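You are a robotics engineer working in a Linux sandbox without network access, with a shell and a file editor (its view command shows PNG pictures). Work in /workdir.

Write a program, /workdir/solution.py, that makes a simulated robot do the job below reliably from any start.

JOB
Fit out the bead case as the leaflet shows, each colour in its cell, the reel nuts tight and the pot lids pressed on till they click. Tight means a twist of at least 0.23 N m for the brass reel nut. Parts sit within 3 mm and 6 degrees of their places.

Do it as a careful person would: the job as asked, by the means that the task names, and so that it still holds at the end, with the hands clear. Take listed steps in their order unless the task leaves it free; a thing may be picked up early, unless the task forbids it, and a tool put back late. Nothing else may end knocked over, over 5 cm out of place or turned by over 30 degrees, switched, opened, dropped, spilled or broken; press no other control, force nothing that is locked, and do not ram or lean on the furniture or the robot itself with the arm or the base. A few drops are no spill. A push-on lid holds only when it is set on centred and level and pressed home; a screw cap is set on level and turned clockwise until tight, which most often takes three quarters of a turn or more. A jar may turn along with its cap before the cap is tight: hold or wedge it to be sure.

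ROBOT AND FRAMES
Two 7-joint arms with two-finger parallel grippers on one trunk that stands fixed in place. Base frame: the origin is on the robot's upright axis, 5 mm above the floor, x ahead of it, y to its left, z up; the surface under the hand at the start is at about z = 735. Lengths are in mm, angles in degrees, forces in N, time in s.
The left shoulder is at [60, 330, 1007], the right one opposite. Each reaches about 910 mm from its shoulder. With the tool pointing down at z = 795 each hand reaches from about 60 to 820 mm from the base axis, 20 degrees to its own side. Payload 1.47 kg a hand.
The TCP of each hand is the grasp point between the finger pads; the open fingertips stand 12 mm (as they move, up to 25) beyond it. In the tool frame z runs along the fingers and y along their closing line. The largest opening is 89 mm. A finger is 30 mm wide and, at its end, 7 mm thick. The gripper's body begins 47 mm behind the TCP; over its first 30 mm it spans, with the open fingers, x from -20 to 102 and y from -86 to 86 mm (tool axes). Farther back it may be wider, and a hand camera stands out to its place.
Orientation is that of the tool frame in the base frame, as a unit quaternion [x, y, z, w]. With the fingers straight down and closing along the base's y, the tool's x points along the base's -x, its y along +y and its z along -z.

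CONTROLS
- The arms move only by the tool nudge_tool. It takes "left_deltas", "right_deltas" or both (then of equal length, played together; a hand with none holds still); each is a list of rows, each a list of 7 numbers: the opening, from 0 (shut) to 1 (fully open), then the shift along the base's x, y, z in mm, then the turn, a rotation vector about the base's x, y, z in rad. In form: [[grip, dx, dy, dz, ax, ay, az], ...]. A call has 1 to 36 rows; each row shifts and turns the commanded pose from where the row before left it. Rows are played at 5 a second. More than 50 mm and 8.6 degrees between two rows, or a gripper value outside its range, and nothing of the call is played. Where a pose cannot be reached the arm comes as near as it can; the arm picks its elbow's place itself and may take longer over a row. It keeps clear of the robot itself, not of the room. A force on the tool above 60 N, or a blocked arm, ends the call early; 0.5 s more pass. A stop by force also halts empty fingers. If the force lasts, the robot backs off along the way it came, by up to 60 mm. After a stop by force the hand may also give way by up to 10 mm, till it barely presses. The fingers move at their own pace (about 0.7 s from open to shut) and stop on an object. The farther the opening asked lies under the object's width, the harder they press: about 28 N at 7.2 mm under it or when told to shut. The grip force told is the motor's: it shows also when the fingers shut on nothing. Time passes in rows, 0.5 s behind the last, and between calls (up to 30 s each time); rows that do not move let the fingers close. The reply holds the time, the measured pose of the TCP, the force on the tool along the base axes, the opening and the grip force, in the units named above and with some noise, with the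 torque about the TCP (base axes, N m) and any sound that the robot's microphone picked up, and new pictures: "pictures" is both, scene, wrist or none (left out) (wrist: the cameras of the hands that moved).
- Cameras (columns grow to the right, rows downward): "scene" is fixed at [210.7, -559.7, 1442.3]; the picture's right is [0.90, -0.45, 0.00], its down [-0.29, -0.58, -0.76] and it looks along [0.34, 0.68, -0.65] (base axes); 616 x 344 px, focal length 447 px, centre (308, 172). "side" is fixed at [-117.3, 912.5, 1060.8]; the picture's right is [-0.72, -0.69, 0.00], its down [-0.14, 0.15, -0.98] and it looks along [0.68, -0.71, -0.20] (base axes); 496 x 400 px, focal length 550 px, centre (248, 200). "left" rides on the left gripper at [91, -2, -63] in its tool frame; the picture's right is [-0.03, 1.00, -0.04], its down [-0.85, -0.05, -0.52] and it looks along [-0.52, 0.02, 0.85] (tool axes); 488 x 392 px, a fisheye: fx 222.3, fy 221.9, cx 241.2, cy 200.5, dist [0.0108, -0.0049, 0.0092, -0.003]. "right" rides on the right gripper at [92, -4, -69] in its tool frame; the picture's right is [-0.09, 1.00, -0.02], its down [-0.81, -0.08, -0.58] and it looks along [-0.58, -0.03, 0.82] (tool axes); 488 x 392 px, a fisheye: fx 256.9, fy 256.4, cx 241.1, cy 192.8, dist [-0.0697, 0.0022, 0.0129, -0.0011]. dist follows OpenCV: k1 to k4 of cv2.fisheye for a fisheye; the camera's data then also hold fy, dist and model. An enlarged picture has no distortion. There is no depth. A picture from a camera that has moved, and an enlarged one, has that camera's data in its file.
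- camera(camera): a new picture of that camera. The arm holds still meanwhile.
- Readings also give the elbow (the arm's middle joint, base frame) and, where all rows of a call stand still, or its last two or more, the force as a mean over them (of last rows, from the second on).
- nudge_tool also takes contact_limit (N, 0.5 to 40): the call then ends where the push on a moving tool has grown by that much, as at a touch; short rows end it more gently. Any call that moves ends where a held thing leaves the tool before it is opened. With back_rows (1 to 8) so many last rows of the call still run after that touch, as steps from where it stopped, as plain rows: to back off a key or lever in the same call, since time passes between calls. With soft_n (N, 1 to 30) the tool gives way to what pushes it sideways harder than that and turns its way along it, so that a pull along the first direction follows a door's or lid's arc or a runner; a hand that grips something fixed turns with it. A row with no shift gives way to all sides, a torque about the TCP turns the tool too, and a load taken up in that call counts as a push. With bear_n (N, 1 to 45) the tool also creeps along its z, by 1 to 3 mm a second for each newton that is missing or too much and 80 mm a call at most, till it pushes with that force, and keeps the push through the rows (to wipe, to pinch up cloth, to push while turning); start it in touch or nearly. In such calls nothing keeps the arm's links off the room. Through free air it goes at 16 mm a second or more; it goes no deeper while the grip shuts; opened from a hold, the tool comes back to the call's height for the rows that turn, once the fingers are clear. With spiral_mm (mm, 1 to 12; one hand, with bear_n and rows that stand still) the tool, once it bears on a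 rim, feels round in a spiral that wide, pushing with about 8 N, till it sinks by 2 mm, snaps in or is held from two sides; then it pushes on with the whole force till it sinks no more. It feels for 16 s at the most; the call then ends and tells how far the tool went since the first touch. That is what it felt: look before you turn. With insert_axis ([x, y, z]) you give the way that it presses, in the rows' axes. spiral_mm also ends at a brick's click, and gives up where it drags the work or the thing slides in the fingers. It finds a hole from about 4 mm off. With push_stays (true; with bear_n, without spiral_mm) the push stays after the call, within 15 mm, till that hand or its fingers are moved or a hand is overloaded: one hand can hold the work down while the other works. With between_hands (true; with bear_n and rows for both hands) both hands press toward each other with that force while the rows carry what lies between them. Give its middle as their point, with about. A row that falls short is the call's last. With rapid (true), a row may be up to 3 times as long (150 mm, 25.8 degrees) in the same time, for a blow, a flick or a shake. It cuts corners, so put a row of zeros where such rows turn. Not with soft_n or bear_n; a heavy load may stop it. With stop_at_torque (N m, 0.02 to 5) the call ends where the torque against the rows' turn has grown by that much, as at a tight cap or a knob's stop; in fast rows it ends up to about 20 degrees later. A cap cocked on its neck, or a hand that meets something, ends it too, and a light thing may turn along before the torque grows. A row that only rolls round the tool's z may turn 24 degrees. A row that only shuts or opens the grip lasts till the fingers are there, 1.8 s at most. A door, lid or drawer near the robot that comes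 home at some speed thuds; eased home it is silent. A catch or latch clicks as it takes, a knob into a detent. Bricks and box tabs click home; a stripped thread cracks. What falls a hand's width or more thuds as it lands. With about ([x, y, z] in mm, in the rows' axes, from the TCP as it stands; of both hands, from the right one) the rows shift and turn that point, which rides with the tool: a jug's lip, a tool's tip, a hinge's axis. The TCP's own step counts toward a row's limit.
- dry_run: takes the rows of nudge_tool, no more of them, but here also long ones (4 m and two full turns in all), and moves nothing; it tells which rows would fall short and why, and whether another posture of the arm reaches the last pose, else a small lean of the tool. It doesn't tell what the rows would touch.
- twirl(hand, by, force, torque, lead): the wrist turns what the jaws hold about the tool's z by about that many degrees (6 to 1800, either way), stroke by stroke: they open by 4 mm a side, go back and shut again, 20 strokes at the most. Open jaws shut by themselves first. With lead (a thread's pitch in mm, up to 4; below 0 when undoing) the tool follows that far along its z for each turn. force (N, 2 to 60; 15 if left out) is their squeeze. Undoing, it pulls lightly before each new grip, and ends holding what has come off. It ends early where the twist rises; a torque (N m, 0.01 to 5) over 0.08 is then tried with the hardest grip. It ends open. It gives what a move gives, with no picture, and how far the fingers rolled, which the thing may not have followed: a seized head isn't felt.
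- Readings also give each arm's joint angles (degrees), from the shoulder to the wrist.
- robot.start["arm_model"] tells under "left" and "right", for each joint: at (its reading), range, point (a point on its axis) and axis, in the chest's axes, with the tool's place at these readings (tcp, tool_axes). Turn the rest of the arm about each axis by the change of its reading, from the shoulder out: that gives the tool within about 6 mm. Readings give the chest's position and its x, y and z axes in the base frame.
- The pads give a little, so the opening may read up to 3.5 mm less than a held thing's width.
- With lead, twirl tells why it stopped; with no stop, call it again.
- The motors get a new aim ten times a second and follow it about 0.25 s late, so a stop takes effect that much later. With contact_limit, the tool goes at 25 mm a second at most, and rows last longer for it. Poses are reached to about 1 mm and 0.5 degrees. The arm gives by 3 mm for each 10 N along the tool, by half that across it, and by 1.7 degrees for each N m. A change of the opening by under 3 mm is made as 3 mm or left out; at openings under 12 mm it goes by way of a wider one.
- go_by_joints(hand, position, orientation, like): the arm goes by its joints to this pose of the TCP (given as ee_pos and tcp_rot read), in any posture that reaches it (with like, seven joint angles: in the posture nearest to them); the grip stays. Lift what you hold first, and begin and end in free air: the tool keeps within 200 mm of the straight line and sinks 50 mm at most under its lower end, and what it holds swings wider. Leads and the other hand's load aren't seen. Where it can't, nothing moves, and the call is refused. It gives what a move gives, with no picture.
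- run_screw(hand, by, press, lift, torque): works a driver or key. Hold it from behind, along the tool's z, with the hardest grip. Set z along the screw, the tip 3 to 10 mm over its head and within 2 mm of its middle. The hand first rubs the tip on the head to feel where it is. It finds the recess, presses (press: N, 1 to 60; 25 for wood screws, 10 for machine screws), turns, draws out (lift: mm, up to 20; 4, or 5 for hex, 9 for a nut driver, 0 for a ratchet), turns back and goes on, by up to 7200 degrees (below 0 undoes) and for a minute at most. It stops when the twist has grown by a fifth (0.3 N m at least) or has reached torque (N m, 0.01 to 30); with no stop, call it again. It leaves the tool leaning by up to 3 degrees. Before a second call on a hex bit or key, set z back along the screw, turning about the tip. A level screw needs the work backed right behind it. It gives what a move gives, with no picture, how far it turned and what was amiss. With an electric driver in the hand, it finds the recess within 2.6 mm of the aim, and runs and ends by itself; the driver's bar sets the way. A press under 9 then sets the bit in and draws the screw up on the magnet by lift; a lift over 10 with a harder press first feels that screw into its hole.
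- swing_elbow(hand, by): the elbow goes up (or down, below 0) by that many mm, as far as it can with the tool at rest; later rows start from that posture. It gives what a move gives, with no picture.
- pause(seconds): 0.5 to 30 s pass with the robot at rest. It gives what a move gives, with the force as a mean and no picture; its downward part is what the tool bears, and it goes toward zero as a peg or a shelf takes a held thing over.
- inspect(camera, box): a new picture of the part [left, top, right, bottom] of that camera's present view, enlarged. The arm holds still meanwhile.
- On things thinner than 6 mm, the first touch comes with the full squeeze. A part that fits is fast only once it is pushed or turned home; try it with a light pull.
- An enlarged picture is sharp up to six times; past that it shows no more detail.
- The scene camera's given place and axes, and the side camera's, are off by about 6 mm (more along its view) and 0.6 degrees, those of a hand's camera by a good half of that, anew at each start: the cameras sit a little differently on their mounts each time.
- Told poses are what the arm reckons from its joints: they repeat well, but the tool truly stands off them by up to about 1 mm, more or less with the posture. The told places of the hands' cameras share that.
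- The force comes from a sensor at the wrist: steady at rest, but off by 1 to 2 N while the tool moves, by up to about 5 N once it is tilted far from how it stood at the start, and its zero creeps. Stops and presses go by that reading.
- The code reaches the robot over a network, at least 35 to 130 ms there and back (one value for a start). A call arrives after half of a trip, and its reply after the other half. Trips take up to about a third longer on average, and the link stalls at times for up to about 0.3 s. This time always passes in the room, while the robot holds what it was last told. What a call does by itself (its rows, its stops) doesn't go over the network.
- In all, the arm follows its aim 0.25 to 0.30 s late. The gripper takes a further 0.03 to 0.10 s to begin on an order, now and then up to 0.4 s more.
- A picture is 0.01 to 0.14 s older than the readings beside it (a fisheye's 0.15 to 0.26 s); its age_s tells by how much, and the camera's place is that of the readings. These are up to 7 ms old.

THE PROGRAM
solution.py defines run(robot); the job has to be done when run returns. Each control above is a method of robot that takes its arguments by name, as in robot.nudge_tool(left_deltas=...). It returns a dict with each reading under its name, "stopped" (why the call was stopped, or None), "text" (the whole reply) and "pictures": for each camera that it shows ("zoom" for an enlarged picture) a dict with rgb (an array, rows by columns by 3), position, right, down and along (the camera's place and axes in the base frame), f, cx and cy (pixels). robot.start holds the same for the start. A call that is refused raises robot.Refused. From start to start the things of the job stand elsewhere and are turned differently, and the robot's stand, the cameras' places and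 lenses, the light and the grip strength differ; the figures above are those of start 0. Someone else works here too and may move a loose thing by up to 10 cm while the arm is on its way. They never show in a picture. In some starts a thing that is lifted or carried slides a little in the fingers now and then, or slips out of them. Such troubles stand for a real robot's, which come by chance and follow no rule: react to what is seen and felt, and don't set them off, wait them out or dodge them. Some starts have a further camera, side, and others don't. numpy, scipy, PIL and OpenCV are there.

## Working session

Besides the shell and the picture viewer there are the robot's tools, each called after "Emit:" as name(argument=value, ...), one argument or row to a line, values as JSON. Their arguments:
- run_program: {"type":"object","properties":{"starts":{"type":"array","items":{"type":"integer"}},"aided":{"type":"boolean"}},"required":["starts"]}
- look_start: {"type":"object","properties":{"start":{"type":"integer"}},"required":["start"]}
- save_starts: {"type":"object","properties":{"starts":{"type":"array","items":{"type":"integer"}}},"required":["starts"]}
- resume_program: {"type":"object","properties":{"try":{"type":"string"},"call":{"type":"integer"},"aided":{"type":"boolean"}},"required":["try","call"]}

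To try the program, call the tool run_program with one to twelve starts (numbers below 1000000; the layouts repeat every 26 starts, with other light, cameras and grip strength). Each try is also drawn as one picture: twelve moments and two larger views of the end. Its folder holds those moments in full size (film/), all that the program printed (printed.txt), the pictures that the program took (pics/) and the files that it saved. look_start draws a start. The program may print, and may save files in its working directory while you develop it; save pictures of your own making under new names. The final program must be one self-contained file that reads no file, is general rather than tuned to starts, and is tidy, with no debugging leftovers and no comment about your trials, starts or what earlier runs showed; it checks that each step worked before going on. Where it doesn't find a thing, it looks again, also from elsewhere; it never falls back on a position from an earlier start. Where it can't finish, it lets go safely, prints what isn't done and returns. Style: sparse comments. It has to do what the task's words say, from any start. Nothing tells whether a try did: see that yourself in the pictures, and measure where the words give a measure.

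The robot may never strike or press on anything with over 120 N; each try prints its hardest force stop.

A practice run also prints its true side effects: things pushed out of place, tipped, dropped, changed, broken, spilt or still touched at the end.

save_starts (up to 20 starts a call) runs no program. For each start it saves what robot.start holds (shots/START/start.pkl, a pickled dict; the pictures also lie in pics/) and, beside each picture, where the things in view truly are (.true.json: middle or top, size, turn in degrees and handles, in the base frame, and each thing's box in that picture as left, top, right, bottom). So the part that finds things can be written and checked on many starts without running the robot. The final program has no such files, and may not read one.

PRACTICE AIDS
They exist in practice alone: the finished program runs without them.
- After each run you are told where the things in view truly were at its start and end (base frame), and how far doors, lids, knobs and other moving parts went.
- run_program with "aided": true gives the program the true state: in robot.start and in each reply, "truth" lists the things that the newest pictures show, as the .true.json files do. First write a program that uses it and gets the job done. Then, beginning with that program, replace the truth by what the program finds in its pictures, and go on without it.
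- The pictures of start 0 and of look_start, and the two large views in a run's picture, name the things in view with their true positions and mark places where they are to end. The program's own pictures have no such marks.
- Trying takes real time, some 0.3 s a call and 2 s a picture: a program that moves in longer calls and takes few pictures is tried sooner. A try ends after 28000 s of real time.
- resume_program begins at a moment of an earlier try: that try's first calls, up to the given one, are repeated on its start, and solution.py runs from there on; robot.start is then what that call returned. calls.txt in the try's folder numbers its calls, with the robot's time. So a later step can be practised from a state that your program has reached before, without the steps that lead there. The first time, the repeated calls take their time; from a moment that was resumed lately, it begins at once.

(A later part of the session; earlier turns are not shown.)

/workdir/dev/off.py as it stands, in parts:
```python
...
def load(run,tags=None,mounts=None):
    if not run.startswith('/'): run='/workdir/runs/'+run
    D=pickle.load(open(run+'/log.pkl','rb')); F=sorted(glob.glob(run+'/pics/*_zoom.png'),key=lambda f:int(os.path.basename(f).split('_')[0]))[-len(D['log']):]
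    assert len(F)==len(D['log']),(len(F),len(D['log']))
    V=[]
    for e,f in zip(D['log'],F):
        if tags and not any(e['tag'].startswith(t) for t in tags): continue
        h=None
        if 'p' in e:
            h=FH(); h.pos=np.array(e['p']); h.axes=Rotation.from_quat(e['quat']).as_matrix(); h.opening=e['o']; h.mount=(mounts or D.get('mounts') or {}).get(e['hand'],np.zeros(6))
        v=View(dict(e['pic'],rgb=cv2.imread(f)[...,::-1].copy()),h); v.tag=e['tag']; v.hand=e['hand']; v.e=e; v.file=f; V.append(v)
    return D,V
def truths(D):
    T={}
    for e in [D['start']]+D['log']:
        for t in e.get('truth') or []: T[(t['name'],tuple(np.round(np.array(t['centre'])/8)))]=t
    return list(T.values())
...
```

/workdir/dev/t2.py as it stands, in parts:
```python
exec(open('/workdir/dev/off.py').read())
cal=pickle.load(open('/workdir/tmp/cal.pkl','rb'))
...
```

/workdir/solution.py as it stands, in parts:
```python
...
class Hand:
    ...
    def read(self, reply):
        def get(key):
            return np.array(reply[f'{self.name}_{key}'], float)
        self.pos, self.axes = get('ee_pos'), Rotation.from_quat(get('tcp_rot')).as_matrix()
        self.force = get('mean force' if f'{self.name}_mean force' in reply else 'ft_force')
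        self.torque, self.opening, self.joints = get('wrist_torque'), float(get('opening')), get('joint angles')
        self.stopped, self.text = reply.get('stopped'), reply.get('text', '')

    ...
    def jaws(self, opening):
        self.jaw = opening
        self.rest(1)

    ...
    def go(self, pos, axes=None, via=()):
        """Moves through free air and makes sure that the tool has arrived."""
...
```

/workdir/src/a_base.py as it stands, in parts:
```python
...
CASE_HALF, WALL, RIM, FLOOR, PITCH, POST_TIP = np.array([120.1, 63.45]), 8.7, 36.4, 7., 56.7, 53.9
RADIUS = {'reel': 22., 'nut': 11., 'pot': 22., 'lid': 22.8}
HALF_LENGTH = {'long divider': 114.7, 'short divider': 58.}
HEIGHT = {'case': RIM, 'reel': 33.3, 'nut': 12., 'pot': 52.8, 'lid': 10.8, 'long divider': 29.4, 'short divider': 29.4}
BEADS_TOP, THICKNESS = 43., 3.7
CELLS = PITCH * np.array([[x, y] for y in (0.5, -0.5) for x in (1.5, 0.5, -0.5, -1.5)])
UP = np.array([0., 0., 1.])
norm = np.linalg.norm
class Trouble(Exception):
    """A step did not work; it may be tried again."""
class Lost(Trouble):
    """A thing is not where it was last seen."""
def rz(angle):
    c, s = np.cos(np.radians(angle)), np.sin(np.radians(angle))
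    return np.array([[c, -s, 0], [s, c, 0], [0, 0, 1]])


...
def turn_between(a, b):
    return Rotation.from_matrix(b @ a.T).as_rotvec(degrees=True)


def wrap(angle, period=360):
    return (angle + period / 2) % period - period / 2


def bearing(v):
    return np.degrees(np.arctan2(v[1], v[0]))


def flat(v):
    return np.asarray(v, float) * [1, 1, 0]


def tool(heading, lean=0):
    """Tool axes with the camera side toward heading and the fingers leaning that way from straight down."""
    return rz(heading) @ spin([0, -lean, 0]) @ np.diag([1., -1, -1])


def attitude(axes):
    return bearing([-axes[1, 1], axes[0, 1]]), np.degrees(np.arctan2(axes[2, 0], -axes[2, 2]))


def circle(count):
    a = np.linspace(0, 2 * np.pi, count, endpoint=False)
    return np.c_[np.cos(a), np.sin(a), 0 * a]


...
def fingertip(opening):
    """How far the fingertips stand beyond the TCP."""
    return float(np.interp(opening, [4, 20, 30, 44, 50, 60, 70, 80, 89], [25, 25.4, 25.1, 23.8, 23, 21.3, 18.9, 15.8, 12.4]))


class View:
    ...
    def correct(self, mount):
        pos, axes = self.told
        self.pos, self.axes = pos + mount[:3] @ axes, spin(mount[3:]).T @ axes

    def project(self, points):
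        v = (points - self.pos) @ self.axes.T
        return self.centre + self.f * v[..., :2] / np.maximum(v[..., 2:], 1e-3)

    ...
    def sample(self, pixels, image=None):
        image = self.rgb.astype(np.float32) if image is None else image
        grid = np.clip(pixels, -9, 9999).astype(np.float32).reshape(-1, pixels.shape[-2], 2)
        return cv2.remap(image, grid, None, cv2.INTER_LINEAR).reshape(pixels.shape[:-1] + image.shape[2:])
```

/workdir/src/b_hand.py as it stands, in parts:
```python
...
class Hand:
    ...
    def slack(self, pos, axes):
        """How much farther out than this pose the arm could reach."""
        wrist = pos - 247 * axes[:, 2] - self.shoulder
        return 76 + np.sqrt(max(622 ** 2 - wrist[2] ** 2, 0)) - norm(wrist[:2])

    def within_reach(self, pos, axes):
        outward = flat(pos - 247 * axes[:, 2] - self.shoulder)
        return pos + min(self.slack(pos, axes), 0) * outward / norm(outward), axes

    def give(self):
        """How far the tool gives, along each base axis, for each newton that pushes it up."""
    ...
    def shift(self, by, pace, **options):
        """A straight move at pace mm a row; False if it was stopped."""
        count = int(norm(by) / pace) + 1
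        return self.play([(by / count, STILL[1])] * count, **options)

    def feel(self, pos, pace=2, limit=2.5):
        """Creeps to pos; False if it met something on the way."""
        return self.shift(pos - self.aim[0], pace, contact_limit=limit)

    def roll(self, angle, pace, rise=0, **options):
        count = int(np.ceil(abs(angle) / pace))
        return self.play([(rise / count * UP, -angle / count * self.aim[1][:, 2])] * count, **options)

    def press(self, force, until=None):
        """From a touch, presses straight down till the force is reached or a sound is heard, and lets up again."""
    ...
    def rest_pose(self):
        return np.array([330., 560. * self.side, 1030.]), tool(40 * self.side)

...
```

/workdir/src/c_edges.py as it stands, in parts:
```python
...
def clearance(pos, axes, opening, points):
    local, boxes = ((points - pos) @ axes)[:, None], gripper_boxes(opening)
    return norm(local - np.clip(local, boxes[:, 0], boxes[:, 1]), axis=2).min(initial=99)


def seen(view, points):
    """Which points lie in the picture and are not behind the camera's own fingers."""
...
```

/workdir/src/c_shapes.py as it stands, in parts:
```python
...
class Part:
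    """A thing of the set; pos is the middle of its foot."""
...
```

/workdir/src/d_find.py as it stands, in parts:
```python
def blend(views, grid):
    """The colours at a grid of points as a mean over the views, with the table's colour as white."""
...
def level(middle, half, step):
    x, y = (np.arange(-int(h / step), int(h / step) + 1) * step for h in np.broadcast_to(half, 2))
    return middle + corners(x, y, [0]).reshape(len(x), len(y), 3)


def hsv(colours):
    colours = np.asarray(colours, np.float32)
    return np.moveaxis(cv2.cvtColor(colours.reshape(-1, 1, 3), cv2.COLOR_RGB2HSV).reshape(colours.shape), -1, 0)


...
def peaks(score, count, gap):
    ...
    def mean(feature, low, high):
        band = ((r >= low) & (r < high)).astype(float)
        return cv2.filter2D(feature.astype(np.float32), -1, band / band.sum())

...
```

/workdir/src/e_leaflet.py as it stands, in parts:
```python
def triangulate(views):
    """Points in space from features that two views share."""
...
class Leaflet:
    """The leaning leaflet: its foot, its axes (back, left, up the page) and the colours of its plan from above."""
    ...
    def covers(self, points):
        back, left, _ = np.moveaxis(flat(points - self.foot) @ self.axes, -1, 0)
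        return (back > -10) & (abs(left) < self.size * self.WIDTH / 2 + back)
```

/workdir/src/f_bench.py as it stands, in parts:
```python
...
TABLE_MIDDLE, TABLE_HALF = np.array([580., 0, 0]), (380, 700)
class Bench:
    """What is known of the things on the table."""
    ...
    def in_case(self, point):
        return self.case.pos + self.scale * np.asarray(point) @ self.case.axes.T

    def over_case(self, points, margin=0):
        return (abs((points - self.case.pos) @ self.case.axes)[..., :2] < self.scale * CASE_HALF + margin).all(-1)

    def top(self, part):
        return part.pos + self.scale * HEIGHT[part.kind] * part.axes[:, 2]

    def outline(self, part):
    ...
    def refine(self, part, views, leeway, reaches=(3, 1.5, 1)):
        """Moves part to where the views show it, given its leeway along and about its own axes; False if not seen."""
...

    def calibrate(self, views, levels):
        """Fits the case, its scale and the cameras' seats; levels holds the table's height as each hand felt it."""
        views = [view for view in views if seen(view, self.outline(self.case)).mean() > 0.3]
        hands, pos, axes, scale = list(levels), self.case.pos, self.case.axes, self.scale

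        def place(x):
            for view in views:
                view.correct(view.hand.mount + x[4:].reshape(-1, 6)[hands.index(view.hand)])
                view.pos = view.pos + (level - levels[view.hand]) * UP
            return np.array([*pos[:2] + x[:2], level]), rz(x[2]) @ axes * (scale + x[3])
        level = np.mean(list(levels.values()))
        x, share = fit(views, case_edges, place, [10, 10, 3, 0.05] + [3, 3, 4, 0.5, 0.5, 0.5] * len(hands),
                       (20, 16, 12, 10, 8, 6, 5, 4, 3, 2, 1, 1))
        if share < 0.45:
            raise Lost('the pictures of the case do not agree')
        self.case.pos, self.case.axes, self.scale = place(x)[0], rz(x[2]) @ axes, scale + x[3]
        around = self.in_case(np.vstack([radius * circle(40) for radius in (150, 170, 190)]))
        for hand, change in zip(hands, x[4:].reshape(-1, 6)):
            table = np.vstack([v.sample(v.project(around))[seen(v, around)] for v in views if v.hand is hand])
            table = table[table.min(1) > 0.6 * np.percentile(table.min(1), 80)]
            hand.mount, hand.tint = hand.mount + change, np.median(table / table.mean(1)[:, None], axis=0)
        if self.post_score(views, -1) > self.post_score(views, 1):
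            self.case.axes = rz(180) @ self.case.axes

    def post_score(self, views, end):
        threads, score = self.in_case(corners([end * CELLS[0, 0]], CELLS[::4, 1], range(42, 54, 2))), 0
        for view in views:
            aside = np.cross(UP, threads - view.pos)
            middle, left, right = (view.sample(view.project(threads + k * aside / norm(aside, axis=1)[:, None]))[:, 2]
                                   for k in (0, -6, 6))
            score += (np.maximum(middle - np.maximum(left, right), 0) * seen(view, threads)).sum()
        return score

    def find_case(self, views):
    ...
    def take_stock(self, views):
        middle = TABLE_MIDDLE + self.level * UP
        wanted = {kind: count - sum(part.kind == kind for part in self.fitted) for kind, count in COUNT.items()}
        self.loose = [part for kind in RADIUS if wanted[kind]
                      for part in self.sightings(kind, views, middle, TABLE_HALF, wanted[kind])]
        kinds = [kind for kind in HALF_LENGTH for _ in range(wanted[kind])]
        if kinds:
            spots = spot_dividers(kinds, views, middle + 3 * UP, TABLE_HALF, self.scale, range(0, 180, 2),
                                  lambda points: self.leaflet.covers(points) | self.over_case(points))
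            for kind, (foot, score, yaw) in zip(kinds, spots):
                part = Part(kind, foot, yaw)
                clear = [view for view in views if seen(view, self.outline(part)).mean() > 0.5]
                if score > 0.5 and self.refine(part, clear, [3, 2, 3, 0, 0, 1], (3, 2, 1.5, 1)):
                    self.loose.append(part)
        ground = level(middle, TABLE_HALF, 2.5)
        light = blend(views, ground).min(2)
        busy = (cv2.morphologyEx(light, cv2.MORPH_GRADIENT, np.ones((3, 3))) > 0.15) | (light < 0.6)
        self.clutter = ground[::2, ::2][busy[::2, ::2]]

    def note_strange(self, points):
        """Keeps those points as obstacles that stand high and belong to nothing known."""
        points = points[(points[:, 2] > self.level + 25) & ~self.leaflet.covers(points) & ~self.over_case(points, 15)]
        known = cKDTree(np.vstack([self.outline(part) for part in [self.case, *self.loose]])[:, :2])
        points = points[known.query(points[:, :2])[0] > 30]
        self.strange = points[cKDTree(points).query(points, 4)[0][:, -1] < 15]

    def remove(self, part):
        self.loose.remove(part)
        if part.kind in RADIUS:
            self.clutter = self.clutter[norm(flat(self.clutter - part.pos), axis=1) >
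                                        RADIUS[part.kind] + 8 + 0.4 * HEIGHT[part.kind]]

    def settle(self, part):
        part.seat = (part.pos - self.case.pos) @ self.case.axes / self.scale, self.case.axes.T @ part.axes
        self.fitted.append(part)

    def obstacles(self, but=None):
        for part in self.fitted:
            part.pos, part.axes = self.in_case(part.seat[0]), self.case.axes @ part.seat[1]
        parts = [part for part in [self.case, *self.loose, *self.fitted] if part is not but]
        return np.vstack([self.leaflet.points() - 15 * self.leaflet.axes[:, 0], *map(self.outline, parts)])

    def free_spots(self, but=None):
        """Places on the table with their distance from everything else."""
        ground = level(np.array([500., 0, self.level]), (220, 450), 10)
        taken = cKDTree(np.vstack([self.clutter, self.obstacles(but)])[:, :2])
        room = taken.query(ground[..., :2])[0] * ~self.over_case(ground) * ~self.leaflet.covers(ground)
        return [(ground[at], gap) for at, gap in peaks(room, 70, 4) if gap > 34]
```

```bash
cd /workdir; cat > src/g_plan.py <<'E'


WIDTH = {'long divider': THICKNESS, 'short divider': THICKNESS, 'reel': 43., 'nut': 22., 'pot': 44., 'lid': 45.6}
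GRIP_DEPTH = {'long divider': (14, 19), 'short divider': (14, 19), 'reel': (11, 14), 'nut': (8.5, 9.5),
              'pot': (18, 21), 'lid': (8.8, 8.8)}
OFF_CENTRE = {'long divider': 26, 'short divider': 28}
LEANS = (0, 10, 20, 30, 38)
MOST_LEAN = {'reel': 20, 'nut': 0, 'pot': 20, 'lid': 10}
PICK_GAP, RELEASE_GAP = 13, 6


class Step:
    """One part's place in the case."""

    def __init__(self, name, kind, seat, yaw=0, hue=None):
        self.name, self.kind, self.seat, self.yaw, self.hue = name, kind, np.array(seat, float), yaw, hue


def list_steps(leaflet):
    hues, pot_cells = hsv(leaflet.colours)[0], (1, 2, 3, 5, 6, 7)
    cells = [f'{row} cell {column}' for row in ('back', 'front') for column in (4, 3, 2, 1)]
    return ([Step('long divider', 'long divider', [0, 0, FLOOR])] +
            [Step(f'short divider {k + 2}', 'short divider', [k * PITCH, 0, FLOOR], 90) for k in (-1, 0, 1)] +
            [Step(f'reel in {cells[i]}', 'reel', [*CELLS[i], FLOOR], hue=hues[i]) for i in (0, 4)] +
            [Step(f'nut in {cells[i]}', 'nut', [*CELLS[i], FLOOR + HEIGHT['reel']]) for i in (0, 4)] +
            [Step(f'pot in {cells[i]}', 'pot', [*CELLS[i], FLOOR], hue=hues[i]) for i in pot_cells] +
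            [Step(f'lid in {cells[i]}', 'lid', [*CELLS[i], FLOOR + HEIGHT['pot'] - LID_SINK]) for i in pot_cells])


def moved(part, pos, yaw=0):
    return Part(part.kind, pos, yaw, part.colour)


class Planner:
    """Chooses parts, hands and the ways to hold them."""

    def __init__(self, bench, hands):
        self.bench, self.hands = bench, hands

    def part_for(self, steps):
        """The loose part that suits the first of the steps still to do."""
        steps = [step for step in steps if step.kind == steps[0].kind]
        parts = [part for part in self.bench.loose if part.kind == steps[0].kind]
        cost = np.array([[norm(part.pos - self.bench.in_case(step.seat)) / 100 if step.hue is None else
                          min(abs(wrap(hsv(part.colour)[0] - step.hue)), 40) for part in parts] for step in steps])
        for i, j in zip(*linear_sum_assignment(cost ** 2)):
            if i == 0 and cost[i, j] < 35:
                return parts[j]
        raise Lost(f'no {steps[0].kind} for this place is to be seen')

    def goal(self, part, step):
        return moved(part, self.bench.in_case(step.seat), bearing(self.bench.case.axes[:, 0]) + step.yaw)

    def depth(self, kind, lean):
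        """How far the fingers' lowest corner reaches under the part's top."""
        wanted, most = self.bench.scale * np.array(GRIP_DEPTH[kind])
        return min(wanted + 15 * np.sin(np.radians(lean)), most)

    def grasp(self, part, heading, lean):
        if part.kind in HALF_LENGTH:
            heading += wrap(bearing(part.axes[:, 0]) - heading, 180)
        axes, tip = tool(heading, lean), fingertip(self.bench.scale * WIDTH[part.kind])
        pos = self.bench.top(part) - OFF_CENTRE.get(part.kind, 0) * rz(heading)[:, 0] - axes @ [-0.27 * lean, 0, tip]
        pos[2] = self.bench.top(part)[2] - self.depth(part.kind, lean) - axes[2] @ [-15, 0, tip]
        return pos, axes

    def best_heading(self, hand, part, lean, gap, but):
        """The cost and heading of the best way for hand to hold part where it stands."""
        bench, best = self.bench, (np.inf, 0)
        hard, soft = (points[norm(flat(points - part.pos), axis=1) < reach] for points, reach in (
            (bench.obstacles(but), 260), (np.vstack([bench.strange, bench.clutter + 12 * UP]), 130)))
        soft = soft[cKDTree(flat(bench.outline(part))).query(flat(soft))[0] > 12]
        soft = soft[norm(flat(soft - part.pos), axis=1) > 20]
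        opening = max(bench.scale * WIDTH[part.kind] + gap, 13)
        for heading in bearing(part.axes[:, 0]) + np.arange(0, 360, 15 if part.kind in RADIUS else 180):
            pos, axes = self.grasp(part, heading, lean)
            twist = abs(hand.twist(pos, heading))
            if twist < 145 - lean and hand.slack(pos + 45 * UP, axes) > 0:
                room, doubtful = (clearance(pos, axes, opening, points) for points in (hard, soft))
                if room > 1:
                    cramp = 0.3 * max(10 - room, 0) ** 2 + 0.2 * max(10 - doubtful, 0) ** 2 - min(room, 25) / 10
                    best = min(best, (cramp + twist / 40 + lean / 4, heading))
        return best

    def ways_in(self, part, step):
        """The cost and heading for each hand and lean that could put part in its place."""
        goal, ways = self.goal(part, step), {}
        for hand in self.hands:
            for lean in LEANS:
                if lean <= MOST_LEAN.get(part.kind, 90):
                    there = moved(goal, goal.pos + self.drop(part.kind, lean) * UP, bearing(goal.axes[:, 0]))
                    ways[hand, lean] = self.best_heading(hand, there, lean, RELEASE_GAP, part)
        return ways

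    def drop(self, kind, lean):
        """A reel is let go on its post while the fingers are still over the dividers."""
        return (kind == 'reel') * (self.bench.scale * (RIM - FLOOR - HEIGHT['reel']) + self.depth(kind, lean) + 3)

    def resting_places(self, hand, part, lean, taker):
        """Free places where hand could set part down within the taker's reach: (cost, part there, heading)."""
        places = []
        for there, room in self.bench.free_places(part):
            grip = self.bench.top(there) + 60 * UP
            outward = tool(bearing(grip - hand.shoulder), lean)
            if len(places) < 5 and taker.slack(grip, tool(0)) > 5 and hand.slack(grip, outward) > 0:
                cost, heading = self.best_heading(hand, there, lean, PICK_GAP, part)
                if cost < np.inf:
                    places.append((cost + max(45 - room, 0) / 2, there, heading))
        return sorted(places, key=lambda place: place[0])

    def plan(self, part, step, shunned):
        """The hand, lean and heading to pick part with, and the hand to leave it for if it can't be put in at once."""
        ways_in, options = self.ways_in(part, step), [(np.inf,)]
        picks = {(hand, lean): self.best_heading(hand, part, lean, PICK_GAP, part) for hand in self.hands for lean in LEANS}
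        picks = {way: (cost + 2 * way[0].parked + 15 * shunned.count(way), heading) for way, (cost, heading) in picks.items()}
        options += [(cost + ways_in[way][0], *way, heading, None) for way, (cost, heading) in picks.items() if way in ways_in]
        for (hand, lean), (cost, heading) in picks.items():
            for taker in self.hands:
                total = cost + ways_in[taker, 0][0] + 25
                if total < min(option[0] for option in options):
                    options += [(total + place[0], hand, lean, heading, taker)
                                for place in self.resting_places(hand, part, lean, taker)[:1]]
        best = min(options, key=lambda option: option[0])
        if best[0] == np.inf:
            raise Lost(f'no hand can get at the {part.kind}')
        return best[1:]
E
python - <<'E'
s=open('/workdir/src/f_bench.py').read()
s=s[:s.index("    def free_spots")]+'''    def free_places(self, part):
        """Where part could stand on the table, the roomiest first: (part there, its distance from all else)."""
        ground = level(np.array([520., 0, self.level]), (240, 500), 10)
        taken = cKDTree(flat(np.vstack([self.clutter, self.obstacles(part)])))
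        room = taken.query(flat(ground))[0] * ~self.over_case(ground) * ~self.leaflet.covers(ground)
        places = [moved(part, ground[at], yaw) for at, gap in peaks(room, 150, 3) if gap > 30
                  for yaw in range(0, 180, 180 if part.kind in RADIUS else 20)]
        places = [(there, taken.query(flat(self.outline(there)))[0].min()) for there in places]
        return sorted((place for place in places if place[1] > 14), key=lambda place: -place[1])
'''
s=s.replace('''        ground = level(middle, TABLE_HALF, 2.5)
        light = blend(views, ground).min(2)
        busy = (cv2.morphologyEx(light, cv2.MORPH_GRADIENT, np.ones((3, 3))) > 0.15) | (light < 0.6)
        self.clutter = ground[::2, ::2][busy[::2, ::2]]
''','''        self.clutter = spot_clutter(views, middle, TABLE_HALF)
''')
open('/workdir/src/f_bench.py','w').write(s)
open('/workdir/src/d_find.py','a').write('''

def spot_clutter(views, middle, half):
    """The points of a level that don't look like bare table."""
    ground = level(middle, half, 2.5)
    light = blend(views, ground).min(2)
    busy = (cv2.morphologyEx(light, cv2.MORPH_GRADIENT, np.ones((3, 3))) > 0.15) | (light < 0.55)
    return ground[::2, ::2][busy[::2, ::2]]
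''')
s=open('/workdir/src/a_base.py').read()
s=s.replace("BEADS_TOP, THICKNESS = 43., 3.7","BEADS_TOP, THICKNESS, LID_SINK, NUT_SINK, THREAD_PITCH = 43., 3.7, 6.4, 6.6, 1.")
open('/workdir/src/a_base.py','w').write(s)
E
cat > src/h_job.py <<'E'


ENTRY = {'long divider': RIM, 'short divider': RIM, 'reel': POST_TIP, 'nut': POST_TIP + 8,
         'pot': FLOOR + HEIGHT['pot'] - 20, 'lid': FLOOR + HEIGHT['pot']}
HOVER, TRAVEL = 110, 175


class Job:
    def __init__(self, robot):
        self.robot, self.hands = robot, [Hand(robot, 'left'), Hand(robot, 'right')]
        self.bench = self.planner = self.steps = None

    def travel(self, hand, pos, axes):
        """Takes hand over everything to a pose, or as near over it as it reaches."""
        for other in self.hands:
            if other is not hand:
                self.park(other)
        floor = self.bench.level + TRAVEL if self.bench else 0
        via = [hand.within_reach(np.array([*p[:2], floor]), a) for p, a in (hand.aim, (pos, axes)) if p[2] < floor - 5]
        hand.go(*hand.within_reach(pos, axes), via=via)

    def park(self, hand):
        if not hand.parked:
            if hand.pos[2] < 1000:
                pos, axes = hand.aim
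                high = hand.within_reach(np.array([*pos[:2], 1000]), axes)
                hand.go(*hand.rest_pose(), via=[high])
            hand.park()

    def look_over_table(self):
        views = []
        for hand in self.hands:
            for x, y, lean in ((340, 480, 16), (340, 290, 16), (340, 100, 16), (560, 100, 28), (560, 290, 28), (560, 480, 28)):
                self.travel(hand, np.array([x, y * hand.side, 1100.]), tool(0, lean))
                for aside in (-20, 20):
                    rays = np.c_[np.tan(np.radians([[8, aside], [-42, aside], [-17, aside - 25], [-17, aside + 25]])), [1] * 4]
                    views.append(hand.look(hand.pos + (hand.lens_pos + 300 * rays) @ hand.axes.T))
        return views

    def look_at(self, hand, part, margin):
        rim = self.bench.outline(part)
        return hand.look(np.vstack([points + margin * out for out in circle(8)
                                    for points in (rim, rim + part.pos - self.bench.top(part))]))

    def circle_case(self, hand):
        views, case = [], self.bench.case
        for height, twists in ((290, (-120, 0, 120)), (180, (120, 0, -120))):
            for twist in twists:
                self.travel(hand, case.pos + height * UP, tool(bearing(case.pos - hand.shoulder) + twist))
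                views.append(self.look_at(hand, case, 25))
        return views

    def feel_level(self, hand):
        """The table's height by a touch of the shut fingers on a bare spot near the case."""
        bench = self.bench
        probe = Part('nut', bench.case.pos)
        places = self.planner.resting_places(hand, probe, 0, hand)
        if not places:
            raise Lost('there is no bare spot on the table')
        _, there, heading = min(places, key=lambda place: place[0] + norm(place[1].pos - probe.pos) / 10)
        hand.jaw = 0
        self.travel(hand, there.pos + (fingertip(0) + 14) * UP, tool(heading))
        if hand.feel(hand.pos - 25 * UP, 0.8, 2):
            raise Lost('the table is not where the pictures show it')
        height = hand.pos[2] - fingertip(0)
        hand.shift(40 * UP, 15)
        return height

    def get_bearings(self):
        for hand in self.hands:
            self.park(hand)
        overview = self.look_over_table()
        self.bench = bench = Bench(overview)
        self.planner = Planner(bench, self.hands)
        views = overview + [view for hand in self.hands[::-1] for view in self.circle_case(hand)]
        bench.calibrate(views, self.hands)
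        points = triangulate(overview)
        bench.leaflet = Leaflet(overview, points, bench.level)
        if bench.leaflet.colours is None:
            raise Lost('the plan on the leaflet is not to be seen')
        bench.clutter = spot_clutter(overview, TABLE_MIDDLE + bench.level * UP, TABLE_HALF)
        bench.calibrate(views, self.hands, [self.feel_level(hand) for hand in self.hands])
        bench.take_stock(overview)
        bench.note_strange(points)
        self.steps = list_steps(bench.leaflet)

    def pick(self, hand, part, lean, heading):
        bench, width = self.bench, self.bench.scale * WIDTH[part.kind]
        hand.jaw = width + PICK_GAP + 10
        pos, axes = self.planner.grasp(part, heading, lean)
        self.travel(hand, pos + HOVER * UP, axes)
        views = [self.look_at(hand, part, 20)]
        turn = 2 * (part.kind in HALF_LENGTH)
        if not bench.refine(part, views, [2, 2, 0.1, 0, 0, turn], (4, 2.5, 1.5, 1)):
            raise Lost(f'the {part.kind} is not where it was')
        hand.jaw = width + PICK_GAP
        pos, axes = self.planner.grasp(part, heading, lean)
        above = (self.planner.depth(part.kind, lean) + 6) * UP
        hand.go(pos + above, axes, via=[(pos + above + 30 * UP, axes)])
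        views.append(self.look_at(hand, part, 12))
        if not bench.refine(copy(part), views[1:], [1, 1, 1, 0, 0, turn]) or not bench.refine(part, views, [2, 2, 0.6, 0, 0, turn]):
            raise Lost(f'the {part.kind} is not where it was')
        pos, axes = self.planner.grasp(part, heading, lean)
        hand.go(pos + above - 3 * UP, axes)
        if not hand.feel(pos, 3):
            raise Lost(f'the fingers met something at the {part.kind}')
        hand.jaws(max(width - 9, 0))
        if abs(hand.opening - width) > 3:
            raise Lost(f'the fingers missed the {part.kind}')
        bench.remove(part)
        hand.load, hand.hold = part, ((part.pos - hand.pos) @ hand.axes * [1, 0, 1], hand.axes.T @ rz(attitude(hand.axes)[0]))
        hand.shift(45 * UP, 9)
        self.check_load(hand)

    def check_load(self, hand):
        part = hand.load
        if hand.opening < self.bench.scale * WIDTH[part.kind] - 2.8:
            hand.load = None
            raise Lost(f'the {part.kind} has slipped out of the fingers')

    def see_load(self, hand, view):
        """Measures how the load sits in the fingers."""
        self.check_load(hand)
        part, (pos, axes, _) = hand.load, view.tool
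        part.pos, part.axes = pos + axes @ hand.hold[0], axes @ hand.hold[1]
        if not self.bench.refine(part, [view], [2, 1, 0.1, 0, 0, 1 * (part.kind in HALF_LENGTH)]):
            raise Trouble(f'the {part.kind} has shifted in the fingers')
        hand.hold = (part.pos - pos) @ axes, axes.T @ part.axes

    def holding_at(self, hand, there, heading):
        """The tool's pose that holds its load where there stands."""
        if there.kind in HALF_LENGTH:
            heading += wrap(bearing(there.axes[:, 0]) - heading, 180)
        axes = rz(heading) @ hand.hold[1].T
        return there.pos - axes @ hand.hold[0], axes

    def let_go(self, hand):
        part, hand.load = hand.load, None
        part.pos, part.axes = hand.pos + hand.axes @ hand.hold[0], hand.axes @ hand.hold[1]
        hand.jaws(max(self.bench.scale * WIDTH[part.kind] + RELEASE_GAP, 13))
        hand.shift(35 * UP, 9)
        self.bench.loose.append(part)
        return part

    def set_down(self, hand, taker):
        lean = round(attitude(hand.axes)[1])
        for _, there, heading in self.planner.resting_places(hand, hand.load, lean, taker):
            pos, axes = self.holding_at(hand, there, heading)
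            self.travel(hand, pos + HOVER * UP, axes)
            view = self.look_with_load(hand, there, 25)
            self.see_load(hand, view)
            pos, axes = self.holding_at(hand, there, heading)
            hand.go(pos + 60 * UP, axes)
            if hand.feel(pos + 3 * UP, 5):
                hand.feel(pos - 0.5 * UP, 0.7, 2)
                part = self.let_go(hand)
                part.pos[2] = self.bench.level
                return
            hand.shift(30 * UP, 10)
        raise Trouble(f'there is no free place for the {hand.load.kind}')

    def look_with_load(self, hand, there, margin):
        load = moved(hand.load, hand.pos + hand.axes @ hand.hold[0], attitude(hand.axes)[0])
        rim = self.bench.outline(load)
        rim = rim[(rim - hand.pos) @ hand.axes[:, 0] > -30]
        around = self.bench.outline(there)[::3]
        return hand.look(np.vstack([rim + 6 * out for out in circle(8)] + [around + margin * out for out in circle(8)]))

    def line_up(self, hand, step):
        """Brings the load just over its place; gives the tool's pose for having it home."""
        bench, part = self.bench, hand.load
        lean = min(LEANS, key=lambda a: abs(a - attitude(hand.axes)[1]))
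        for _ in range(3):
            cost, heading = self.planner.ways_in(part, step).get((hand, lean), (np.inf, 0))
            if cost == np.inf:
                raise Trouble(f'the {hand.name} hand can no longer reach the place')
            goal = self.planner.goal(part, step)
            if part.kind == 'nut':
                heading = bearing(goal.pos - hand.shoulder) + 130
            pos, axes = self.holding_at(hand, goal, heading)
            above = (bench.scale * (ENTRY[part.kind] - step.seat[2]) + 8) * UP
            self.travel(hand, pos + above + 80 * UP, axes)
            views = [self.look_with_load(hand, goal, 110 if part.kind in RADIUS else 75)]
            self.see_load(hand, views[0])
            bench.find_case(views)
            if norm(self.planner.goal(part, step).pos - goal.pos) < 12:
                break
        pos, axes = self.holding_at(hand, self.aim_for(part, step, views), heading)
        hand.go(pos + above, axes, via=[(pos + above + 25 * UP, axes)])
        views.append(self.look_with_load(hand, goal, 60))
        self.see_load(hand, views[1])
        if not bench.refine(copy(bench.case), views[1:], [1, 1, 1, 0, 0, 0.3]):
            raise Trouble('the case has moved')
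        bench.find_case(views)
        pos, axes = self.holding_at(hand, self.aim_for(part, step, views), heading)
        hand.go(pos + above - 4 * UP, axes)
        return pos, axes

    def aim_for(self, part, step, views):
        goal = self.planner.goal(part, step)
        if part.kind == 'lid':
            pot = self.bench.fitted_at('pot', goal.pos)
            goal.pos[:2] = pot.pos[:2]
        return goal

    def put_in(self, hand, step):
        kind = step.kind
        home, axes = self.line_up(hand, step)
        if kind == 'nut':
            self.start_nut(hand, home)
            self.screw(hand, home)
        else:
            home = home + (self.planner.drop(kind, attitude(axes)[1]) + 0.4) * UP
            hand.feel(home, 2, 3)
            if hand.pos[2] - home[2] > {'reel': 25, 'lid': 4}.get(kind, 3):
                hand.shift(35 * UP, 8)
                raise Trouble(f'the {kind} does not go in')
        part = self.let_go(hand)
        if kind == 'lid':
            self.inspect_seat(hand, part, step)
            if not self.press_on(hand, self.bench.top(part), 50, 'snap'):
                raise Trouble('the lid has not clicked')
        self.inspect_seat(hand, part, step)
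        self.bench.loose.remove(part)
        self.bench.settle(part)

    def press_on(self, hand, point, force, sound=None):
        heading, lean = attitude(hand.axes)
        axes = tool(heading, 0 if hand.slack(point + 30 * UP, tool(0)) > 0 else lean)
        pos = point - axes @ [-13 * (axes[2, 0] > 0.05), 0, fingertip(0)]
        hand.jaw = 0
        hand.go(pos + 5 * UP, axes, via=[(pos + 20 * UP, axes)])
        hand.feel(pos - 4 * UP, 1, 2)
        heard = hand.press(force, sound)
        hand.shift(30 * UP, 10)
        return heard

    def inspect_seat(self, hand, part, step):
        bench = self.bench
        goal, heading = self.planner.goal(part, step), attitude(hand.axes)[0]
        if part.kind in HALF_LENGTH:
            heading += 90 if hand.twist(hand.pos, heading) < 0 else -90
        hand.jaw = 70
        hand.go(*hand.within_reach(bench.top(goal) + 70 * UP, tool(heading)))
        views = [self.look_at(hand, goal, 50)]
        bench.find_case(views)
        goal = self.planner.goal(part, step)
        part.pos, part.axes = goal.pos, goal.axes
        leeway = {'reel': [0.5, 0.5, 3, 0, 0, 0], 'nut': [0.3, 0.3, 3, 0, 0, 0], 'pot': [2, 2, 0, 0, 0, 0],
                  'lid': [2, 2, 0.3, 0, 0, 0]}.get(part.kind, [0.3, 0.3, 3, 0, 2, 0])
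        if not bench.refine(part, views, leeway) or norm(bench.outline(part) - bench.outline(goal), axis=1).max() > 2.6:
            raise Trouble(f'the {part.kind} does not sit in its place')

    def start_nut(self, hand, home):
        """Slips the nut over the post's tip till it bears on the thread."""
        on_tip = home + self.bench.scale * (POST_TIP - FLOOR - HEIGHT['reel']) * UP
        for offset in [0 * UP, *circle(6), *1.9 * circle(10)]:
            hand.go(on_tip + offset + 2 * UP, hand.aim[1])
            hand.feel(on_tip + offset - (NUT_SINK + 7) * UP, 1, 2)
            if on_tip[2] - hand.pos[2] > 3.5:
                return
            hand.shift(3 * UP, 3)
        hand.shift(30 * UP, 10)
        raise Trouble('the nut does not go on its post')

    def screw(self, hand, home):
        start, turned, width = hand.pos, 0, hand.opening
        outward = bearing(start - hand.shoulder)
        hand.shift(-3 * hand.give(), 3)
        while turned < 11 * 360:
            twist = hand.twist(hand.pos, attitude(hand.axes)[0])
            slow = turned > 5.4 * 360
            free = hand.roll(-140 - twist, 8 if slow else 23, -THREAD_PITCH * (140 + twist) / 360, stop_at_torque=0.14)
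            turned += twist - hand.twist(hand.pos, attitude(hand.axes)[0])
            if not free:
                return self.tighten(hand)
            hand.shift(max(hand.force[2], 0) * hand.give(), 4)
            hand.jaws(width + 11)
            hand.aim = hand.pos, hand.axes
            hand.roll(276, 23)
            pos = np.array([*start[:2], max(start[2] - THREAD_PITCH * turned / 360, home[2]) + 1])
            hand.go(pos, tool(outward + 138))
            hand.jaws(width - 9)
            hand.shift(-(10 if turned > 5.4 * 360 else 3) * hand.give(), 3)
        raise Trouble('the nut does not come tight')

    def tighten(self, hand):
        for _ in range(3):
            hand.roll(-6, 3)
            if hand.torque[2] > 0.3:
                break
        hand.shift(max(hand.force[2], 0) * hand.give(), 4)

    def do_step(self, shunned):
        step = self.steps[0]
        for _ in range(3):
            part = self.planner.part_for(self.steps)
            hand, lean, heading, taker = self.planner.plan(part, step, shunned)
            self.pick(hand, part, lean, heading)
            if taker is None:
                return self.put_in(hand, step)
            self.set_down(hand, taker)
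        raise Trouble('the part does not get within reach')

    def recover(self, trouble):
        for hand in self.hands:
            if hand.load:
                self.set_down(hand, hand)
            elif not hand.parked:
                hand.jaws(max(hand.jaw, hand.opening + RELEASE_GAP))
                hand.shift(40 * UP, 10)
        if isinstance(trouble, Lost):
            views = self.look_over_table()
            self.bench.find_case(views)
            self.bench.take_stock(views)
E
python - <<'E'
s=open('/workdir/src/f_bench.py').read()
a=s.index("    def calibrate"); b=s.index("    def post_score")
s=s[:a]+'''    def calibrate(self, all_views, hands, levels=None):
        """Fits the case, its scale and the cameras' seats; levels are the table's heights as the hands felt them."""
        views = [view for view in all_views if seen(view, self.outline(self.case)).mean() > 0.3]
        pos, axes, scale = self.case.pos, self.case.axes, self.scale
        if levels:
            pos[2] = np.mean(levels)

        def place(x):
            for view in all_views:
                k = hands.index(view.hand)
                view.correct(view.hand.mount + x[5:].reshape(-1, 6)[k])
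                view.pos[2] += pos[2] - levels[k] if levels else 0
            return pos + x[:3], rz(x[3]) @ axes * (scale + x[4])
        x, share = fit(views, case_edges, place, [10, 10, 1e-3 if levels else 10, 3, 0.05] + [3, 3, 4, 0.5, 0.5, 0.5] * 2,
                       (4, 3, 2, 1, 1) if levels else (20, 16, 12, 10, 8, 6, 5, 4, 3, 2, 1))
        if share < 0.45:
            raise Lost('the pictures of the case do not agree')
        self.case.pos, self.case.axes, self.scale = place(x)[0], rz(x[3]) @ axes, scale + x[4]
        around = self.in_case(np.vstack([radius * circle(40) for radius in (150, 170, 190)]))
        for hand, change in zip(hands, x[5:].reshape(-1, 6)):
            table = np.vstack([v.sample(v.project(around))[seen(v, around)] for v in views if v.hand is hand])
            table = table[table.min(1) > 0.6 * np.percentile(table.min(1), 80)]
            hand.mount, hand.tint = hand.mount + change, np.median(table / table.mean(1)[:, None], axis=0)
        if self.post_score(views, -1) > self.post_score(views, 1):
            self.case.axes = rz(180) @ self.case.axes

'''+s[b:]
s=s.replace('''    def obstacles(self, but=None):
        for part in self.fitted:
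            part.pos, part.axes = self.in_case(part.seat[0]), self.case.axes @ part.seat[1]
        parts = [part for part in [self.case, *self.loose, *self.fitted] if part is not but]''','''    def contents(self):
        for part in self.fitted:
            part.pos, part.axes = self.in_case(part.seat[0]), self.case.axes @ part.seat[1]
        return self.fitted

    def fitted_at(self, kind, pos):
        return min((part for part in self.contents() if part.kind == kind), key=lambda part: norm(part.pos - pos))

    def obstacles(self, but=None):
        parts = [part for part in [self.case, *self.loose, *self.contents()] if part is not but]''')
open('/workdir/src/f_bench.py','w').write(s)
E
cat > dev/wrap.py <<'E'


# ---- dev wrapper ----
import pickle, time, traceback, sys, io, base64, zlib
np.set_printoptions(precision=2, suppress=True, linewidth=250)
LOG=[]; FITS=[]; OUT=open('trace.txt','w'); SPY=[None]; CHECK={}
def say(*a): print(*a,file=OUT); OUT.flush()
def callers(n=3):
    f=sys._getframe(2); names=[]
    while f:
        if isinstance(f.f_locals.get('self'),(Job,Bench,Hand)) and f.f_code.co_name[0]!='<' and f.f_code.co_name not in('play','look','look_at','look_with_load','shift','wrapped'): names.append(f.f_code.co_name)
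        f=f.f_back
    return '<'.join(names[:n])
class Spy:
    def __init__(s,robot): s.r=robot; s.start=robot.start; s.Refused=robot.Refused; s.last=robot.start; s.n=0; s.truth=robot.start.get('truth'); SPY[0]=s
    def __getattr__(s,name):
        if name.startswith('__'): raise AttributeError(name)
        def call(**k):
            s.n+=1
            r=getattr(s.r,name)(**k)
            if 'left_ee_pos' in r:
                s.last=r; c=k.get('hand') or ('left' if 'left_deltas' in k else 'right')
                ax=Rotation.from_quat(r[c+'_tcp_rot']).as_matrix()
                known=('ee_pos','tcp_rot','ft_force','wrist_torque','opening','grip_force','joint angles','elbow','time_s','mean force')
                extra=[l[:150] for l in r['text'].split('\n') if not any(l.split(':')[0].endswith(x) or l.startswith('chest') for x in known) and 'allow a turn' not in l]
                say(f"  #{s.n} t{r['time_s']:.0f} {c[0].upper()} {callers()}",np.array(r[c+'_ee_pos']),np.round(attitude(ax),1),'F',np.array(r[c+'_ft_force']),'T',r[c+'_wrist_torque'][2],'o',r[c+'_opening'],'q',np.array(r[c+'_joint angles']).astype(int)[[0,2,4,6]],*extra)
            if r.get('truth'): s.truth=r['truth']
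            if name=='inspect':
                p=dict(r['pictures']['zoom']); p.pop('rgb'); c=k['camera']
                e=dict(tag=callers(1),n=s.n,t=s.last.get('time_s'),hand=c,pic=p,box=k['box'],truth=r.get('truth'))
                if c in('left','right'): e.update(p=s.last[c+'_ee_pos'],quat=s.last[c+'_tcp_rot'],o=s.last[c+'_opening'],q=s.last[c+'_joint angles'])
                LOG.append(e)
            return r
        return call
_look=Hand.look
def look(self,points):
    v=_look(self,points); v.n=SPY[0].n; return v
Hand.look=look
_refine=Bench.refine
def wrapped(self,part,views,leeway,*a):
    p0,a0=part.pos.copy(),part.axes.copy(); ok=_refine(self,part,views,leeway,*a); who=callers(2)
    if not who.startswith(('sightings','take_stock')):
        mid=(part.pos+self.top(part))/2
        T=[t for t in SPY[0].truth or [] if t['name'].endswith(part.kind) and norm(mid[:2]-t['centre'][:2])<12]
        say(f'  fit {who} {part.kind}',[v.n for v in views][-3:],f'share {part.share:.2f}','d',(part.pos-p0)@a0,turn_between(a0,part.axes)@a0,'at',part.pos,*(['ERR',np.r_[mid[:2]-T[0]['centre'][:2],part.pos[2]-T[0]['foot_top_z'][0]]] if T else []))
    FITS.append(dict(who=who,kind=part.kind,views=[v.n for v in views],p0=p0,a0=a0,pos=part.pos.copy(),axes=part.axes.copy(),colour=part.colour,share=part.share,leeway=leeway,case=(self.case.pos.copy(),self.case.axes.copy())))
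    return ok
Bench.refine=wrapped
class Pk(pickle.Pickler):
    def persistent_id(s,o):
        if isinstance(o,Spy): return 'robot'
        if isinstance(o,type) and globals().get(o.__name__) is o and o.__module__==__name__: return o.__name__
        if isinstance(o,np.ndarray) and o.dtype==np.uint8 and o.ndim==3: return o.shape
class Up(pickle.Unpickler):
    def persistent_load(s,i): return SPY[0] if i=='robot' else np.zeros(i,np.uint8) if isinstance(i,tuple) else globals()[i]
def checkpoint(job):
    b=io.BytesIO(); Pk(b).dump(job); CHECK[SPY[0].n]=zlib.compress(b.getvalue())
def run(robot):
    spy=Spy(robot); job=None
    try:
        if 'STATE' in globals():
            job=Up(io.BytesIO(zlib.decompress(base64.b64decode(STATE)))).load(); spy.n=STATE_N
        else: job=Job(spy)
        main(job)
    except Exception: say(traceback.format_exc()); print(traceback.format_exc()[-400:])
    finally:
        pickle.dump(dict(start=robot.start,log=LOG,fits=FITS,check=CHECK,mounts={h.name:h.mount for h in job.hands},tints={h.name:h.tint for h in job.hands},scale=job.bench and job.bench.scale),open('log.pkl','wb'))
E
cat > dev/m1.py <<'E'
def main(job):
    if job.steps is None:
        job.get_bearings(); b=job.bench
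        say('case',b.case.pos,bearing(b.case.axes[:,0]),b.scale,[h.mount for h in job.hands])
        say([(p.kind,p.pos.round()) for p in b.loose])
    fails=0
    while job.steps and fails<4:
        checkpoint(job); say('STEP',job.steps[0].name,SPY[0].n)
        try: job.do_step([]); job.steps.pop(0)
        except Trouble as e:
            say('TROUBLE',e); print(SPY[0].n,job.steps[0].name,e); fails+=1
            if 'does not sit' in str(e) or 'clicked' in str(e):
                part=job.bench.loose.pop(); job.bench.settle(part); job.steps.pop(0); fails-=.6
            else: job.recover(e)
    for h in job.hands: job.park(h)
    print('left',len(job.steps),'t',SPY[0].last['time_s'])
E
cat > dev/build.sh <<'E'
#!/bin/bash
# build.sh main [run call]
cd /workdir; cat src/*.py dev/wrap.py dev/$1.py > solution.py
if [ -n "$2" ]; then python - "$2" "$3" <<'P'
import sys,pickle,base64
D=pickle.load(open('/workdir/runs/'+sys.argv[1]+'/log.pkl','rb')); n=int(sys.argv[2])
open('/workdir/solution.py','a').write(f"\nSTATE_N={n}\nSTATE={base64.b64encode(D['check'][n])!r}\n")
P
fi
python -m pyflakes solution.py 2>/dev/null | grep -v "STATE\|imported but\|redefinition"; python -c "import ast;ast.parse(open('/workdir/solution.py').read())"
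E
chmod +x dev/build.sh; dev/build.sh m1
python - <<'E'
s=open('/workdir/dev/off.py').read()
s=s.replace("h.opening=e['o'];","h.opening=e['o']; h.name=e['hand']; h.tint=(D.get('tints') or {}).get(e['hand']);").replace("v.hand=e['hand'];","v.n=e['n'];")
open('/workdir/dev/off.py','w').write(s)
E
cat > dev/t3.py <<'E'
exec(open('/workdir/dev/off.py').read())
class R: pass
for s in map(int,sys.argv[1:]):
    D,V=load(f'021_start{s}',['survey','case']); r=R(); r.start=D['start']; t0=time.time()
    job=Job(r); H={h.name:h for h in job.hands}
    for v in V: v.hand=H[v.hand.name]
    O=[v for v in V if v.tag=='survey']; b=Bench(O); b.calibrate(V,job.hands); P=triangulate(O); b.leaflet=Leaflet(O,P,b.level)
    b.calibrate(V,job.hands,[b.level]*2); b.take_stock(O); b.note_strange(P); pl=Planner(b,job.hands); steps=list_steps(b.leaflet)
    t=[t for t in truths(D) if 'case' in t['name']][0]
    print(s,len(b.loose),round(wrap(bearing(b.case.axes[:,0])-t['yaw']),1),round(b.post_score(V,1)/b.post_score(V,-1),1),len(b.strange),round(time.time()-t0),end=': ')
    while steps:
        part=pl.part_for(steps); h,lean,hd,taker=pl.plan(part,steps[0],[]); b.remove(part)
        print(part.kind[:2]+h.name[0].upper()+str(lean or '')+('>' if taker else ' '),end='')
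        if taker: b.loose.append(pl.resting_places(h,part,lean,taker)[0][1])
        else: b.settle(pl.goal(part,steps.pop(0)))
    print(round(time.time()-t0),flush=True)
E
(python dev/t3.py 26 53 28 32 33 34 > tmp/o1 2>&1 & python dev/t3.py 55 30 31 35 36 37 > tmp/o2 2>&1; wait; cat tmp/o1 tmp/o2)
```

```text
26 20 0.2 213.7 64 27: loL shR shR shR reL reL nuL nuR>nuL poL poR poL poL poL poL liL liR liL liL liL liL 31
53 20 -0.2 386.6 8 25: loL shR10 shR10 shR10 reL reL nuL nuR poL10 poL poL poR poL poL liL10 liL liL liR liL liL 29
28 20 0.2 198.0 29 24: loL shR shR shR reR reR10 nuL nuL poL poL poL poL poL poL10 liR liL liL liR liL liL 27
32 19 -0.5 373.3 0 23: loR10 shR shR shR reL10 reR Traceback (most recent call last):
  File "/workdir/dev/t3.py", line 12, in <module>
    part=pl.part_for(steps); h,lean,hd,taker=pl.plan(part,steps[0],[]); b.remove(part)
  File "/workdir/src/g_plan.py", line 49, in part_for
    raise Lost(f'no {steps[0].kind} for this place is to be seen')
Lost: no nut for this place is to be seen
55 20 -0.1 1679.1 51 26: loR shR shR shR reR reR nuR nuR poR poR10 poL10 poL10 poR poL liR liR liL10 liR liR liL 28
30 20 0.0 267.5 31 26: loL shR shR shR reR reR20 nuR nuL poL20 poL poL10 poR poL poR liR liR liL liR liR liR 29
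31 20 -0.4 600.8 50 26: loR shR shR shR reR reR nuL>nuR nuR poR poL poR poL30>poR poL poL liR liL liL liR liR liR 29
35 20 -0.3 214.8 33 23: loR shR shR shR reL10 reL nuL nuR poL poR poR poL poL poL liR liL liR liR liR liL 26
36 20 0.4 576.5 0 23: loL shL10 shL10 shR reL reL nuR nuL poL poR38>poL poL poL poL poL20 liR30>liL liL liL liL liL liL 26
37 20 0.3 365.5 6 22: loL shR shR shR reR reL nuR nuR poR poL poL poR poL poL liR liL liL liR liL liL 25
```

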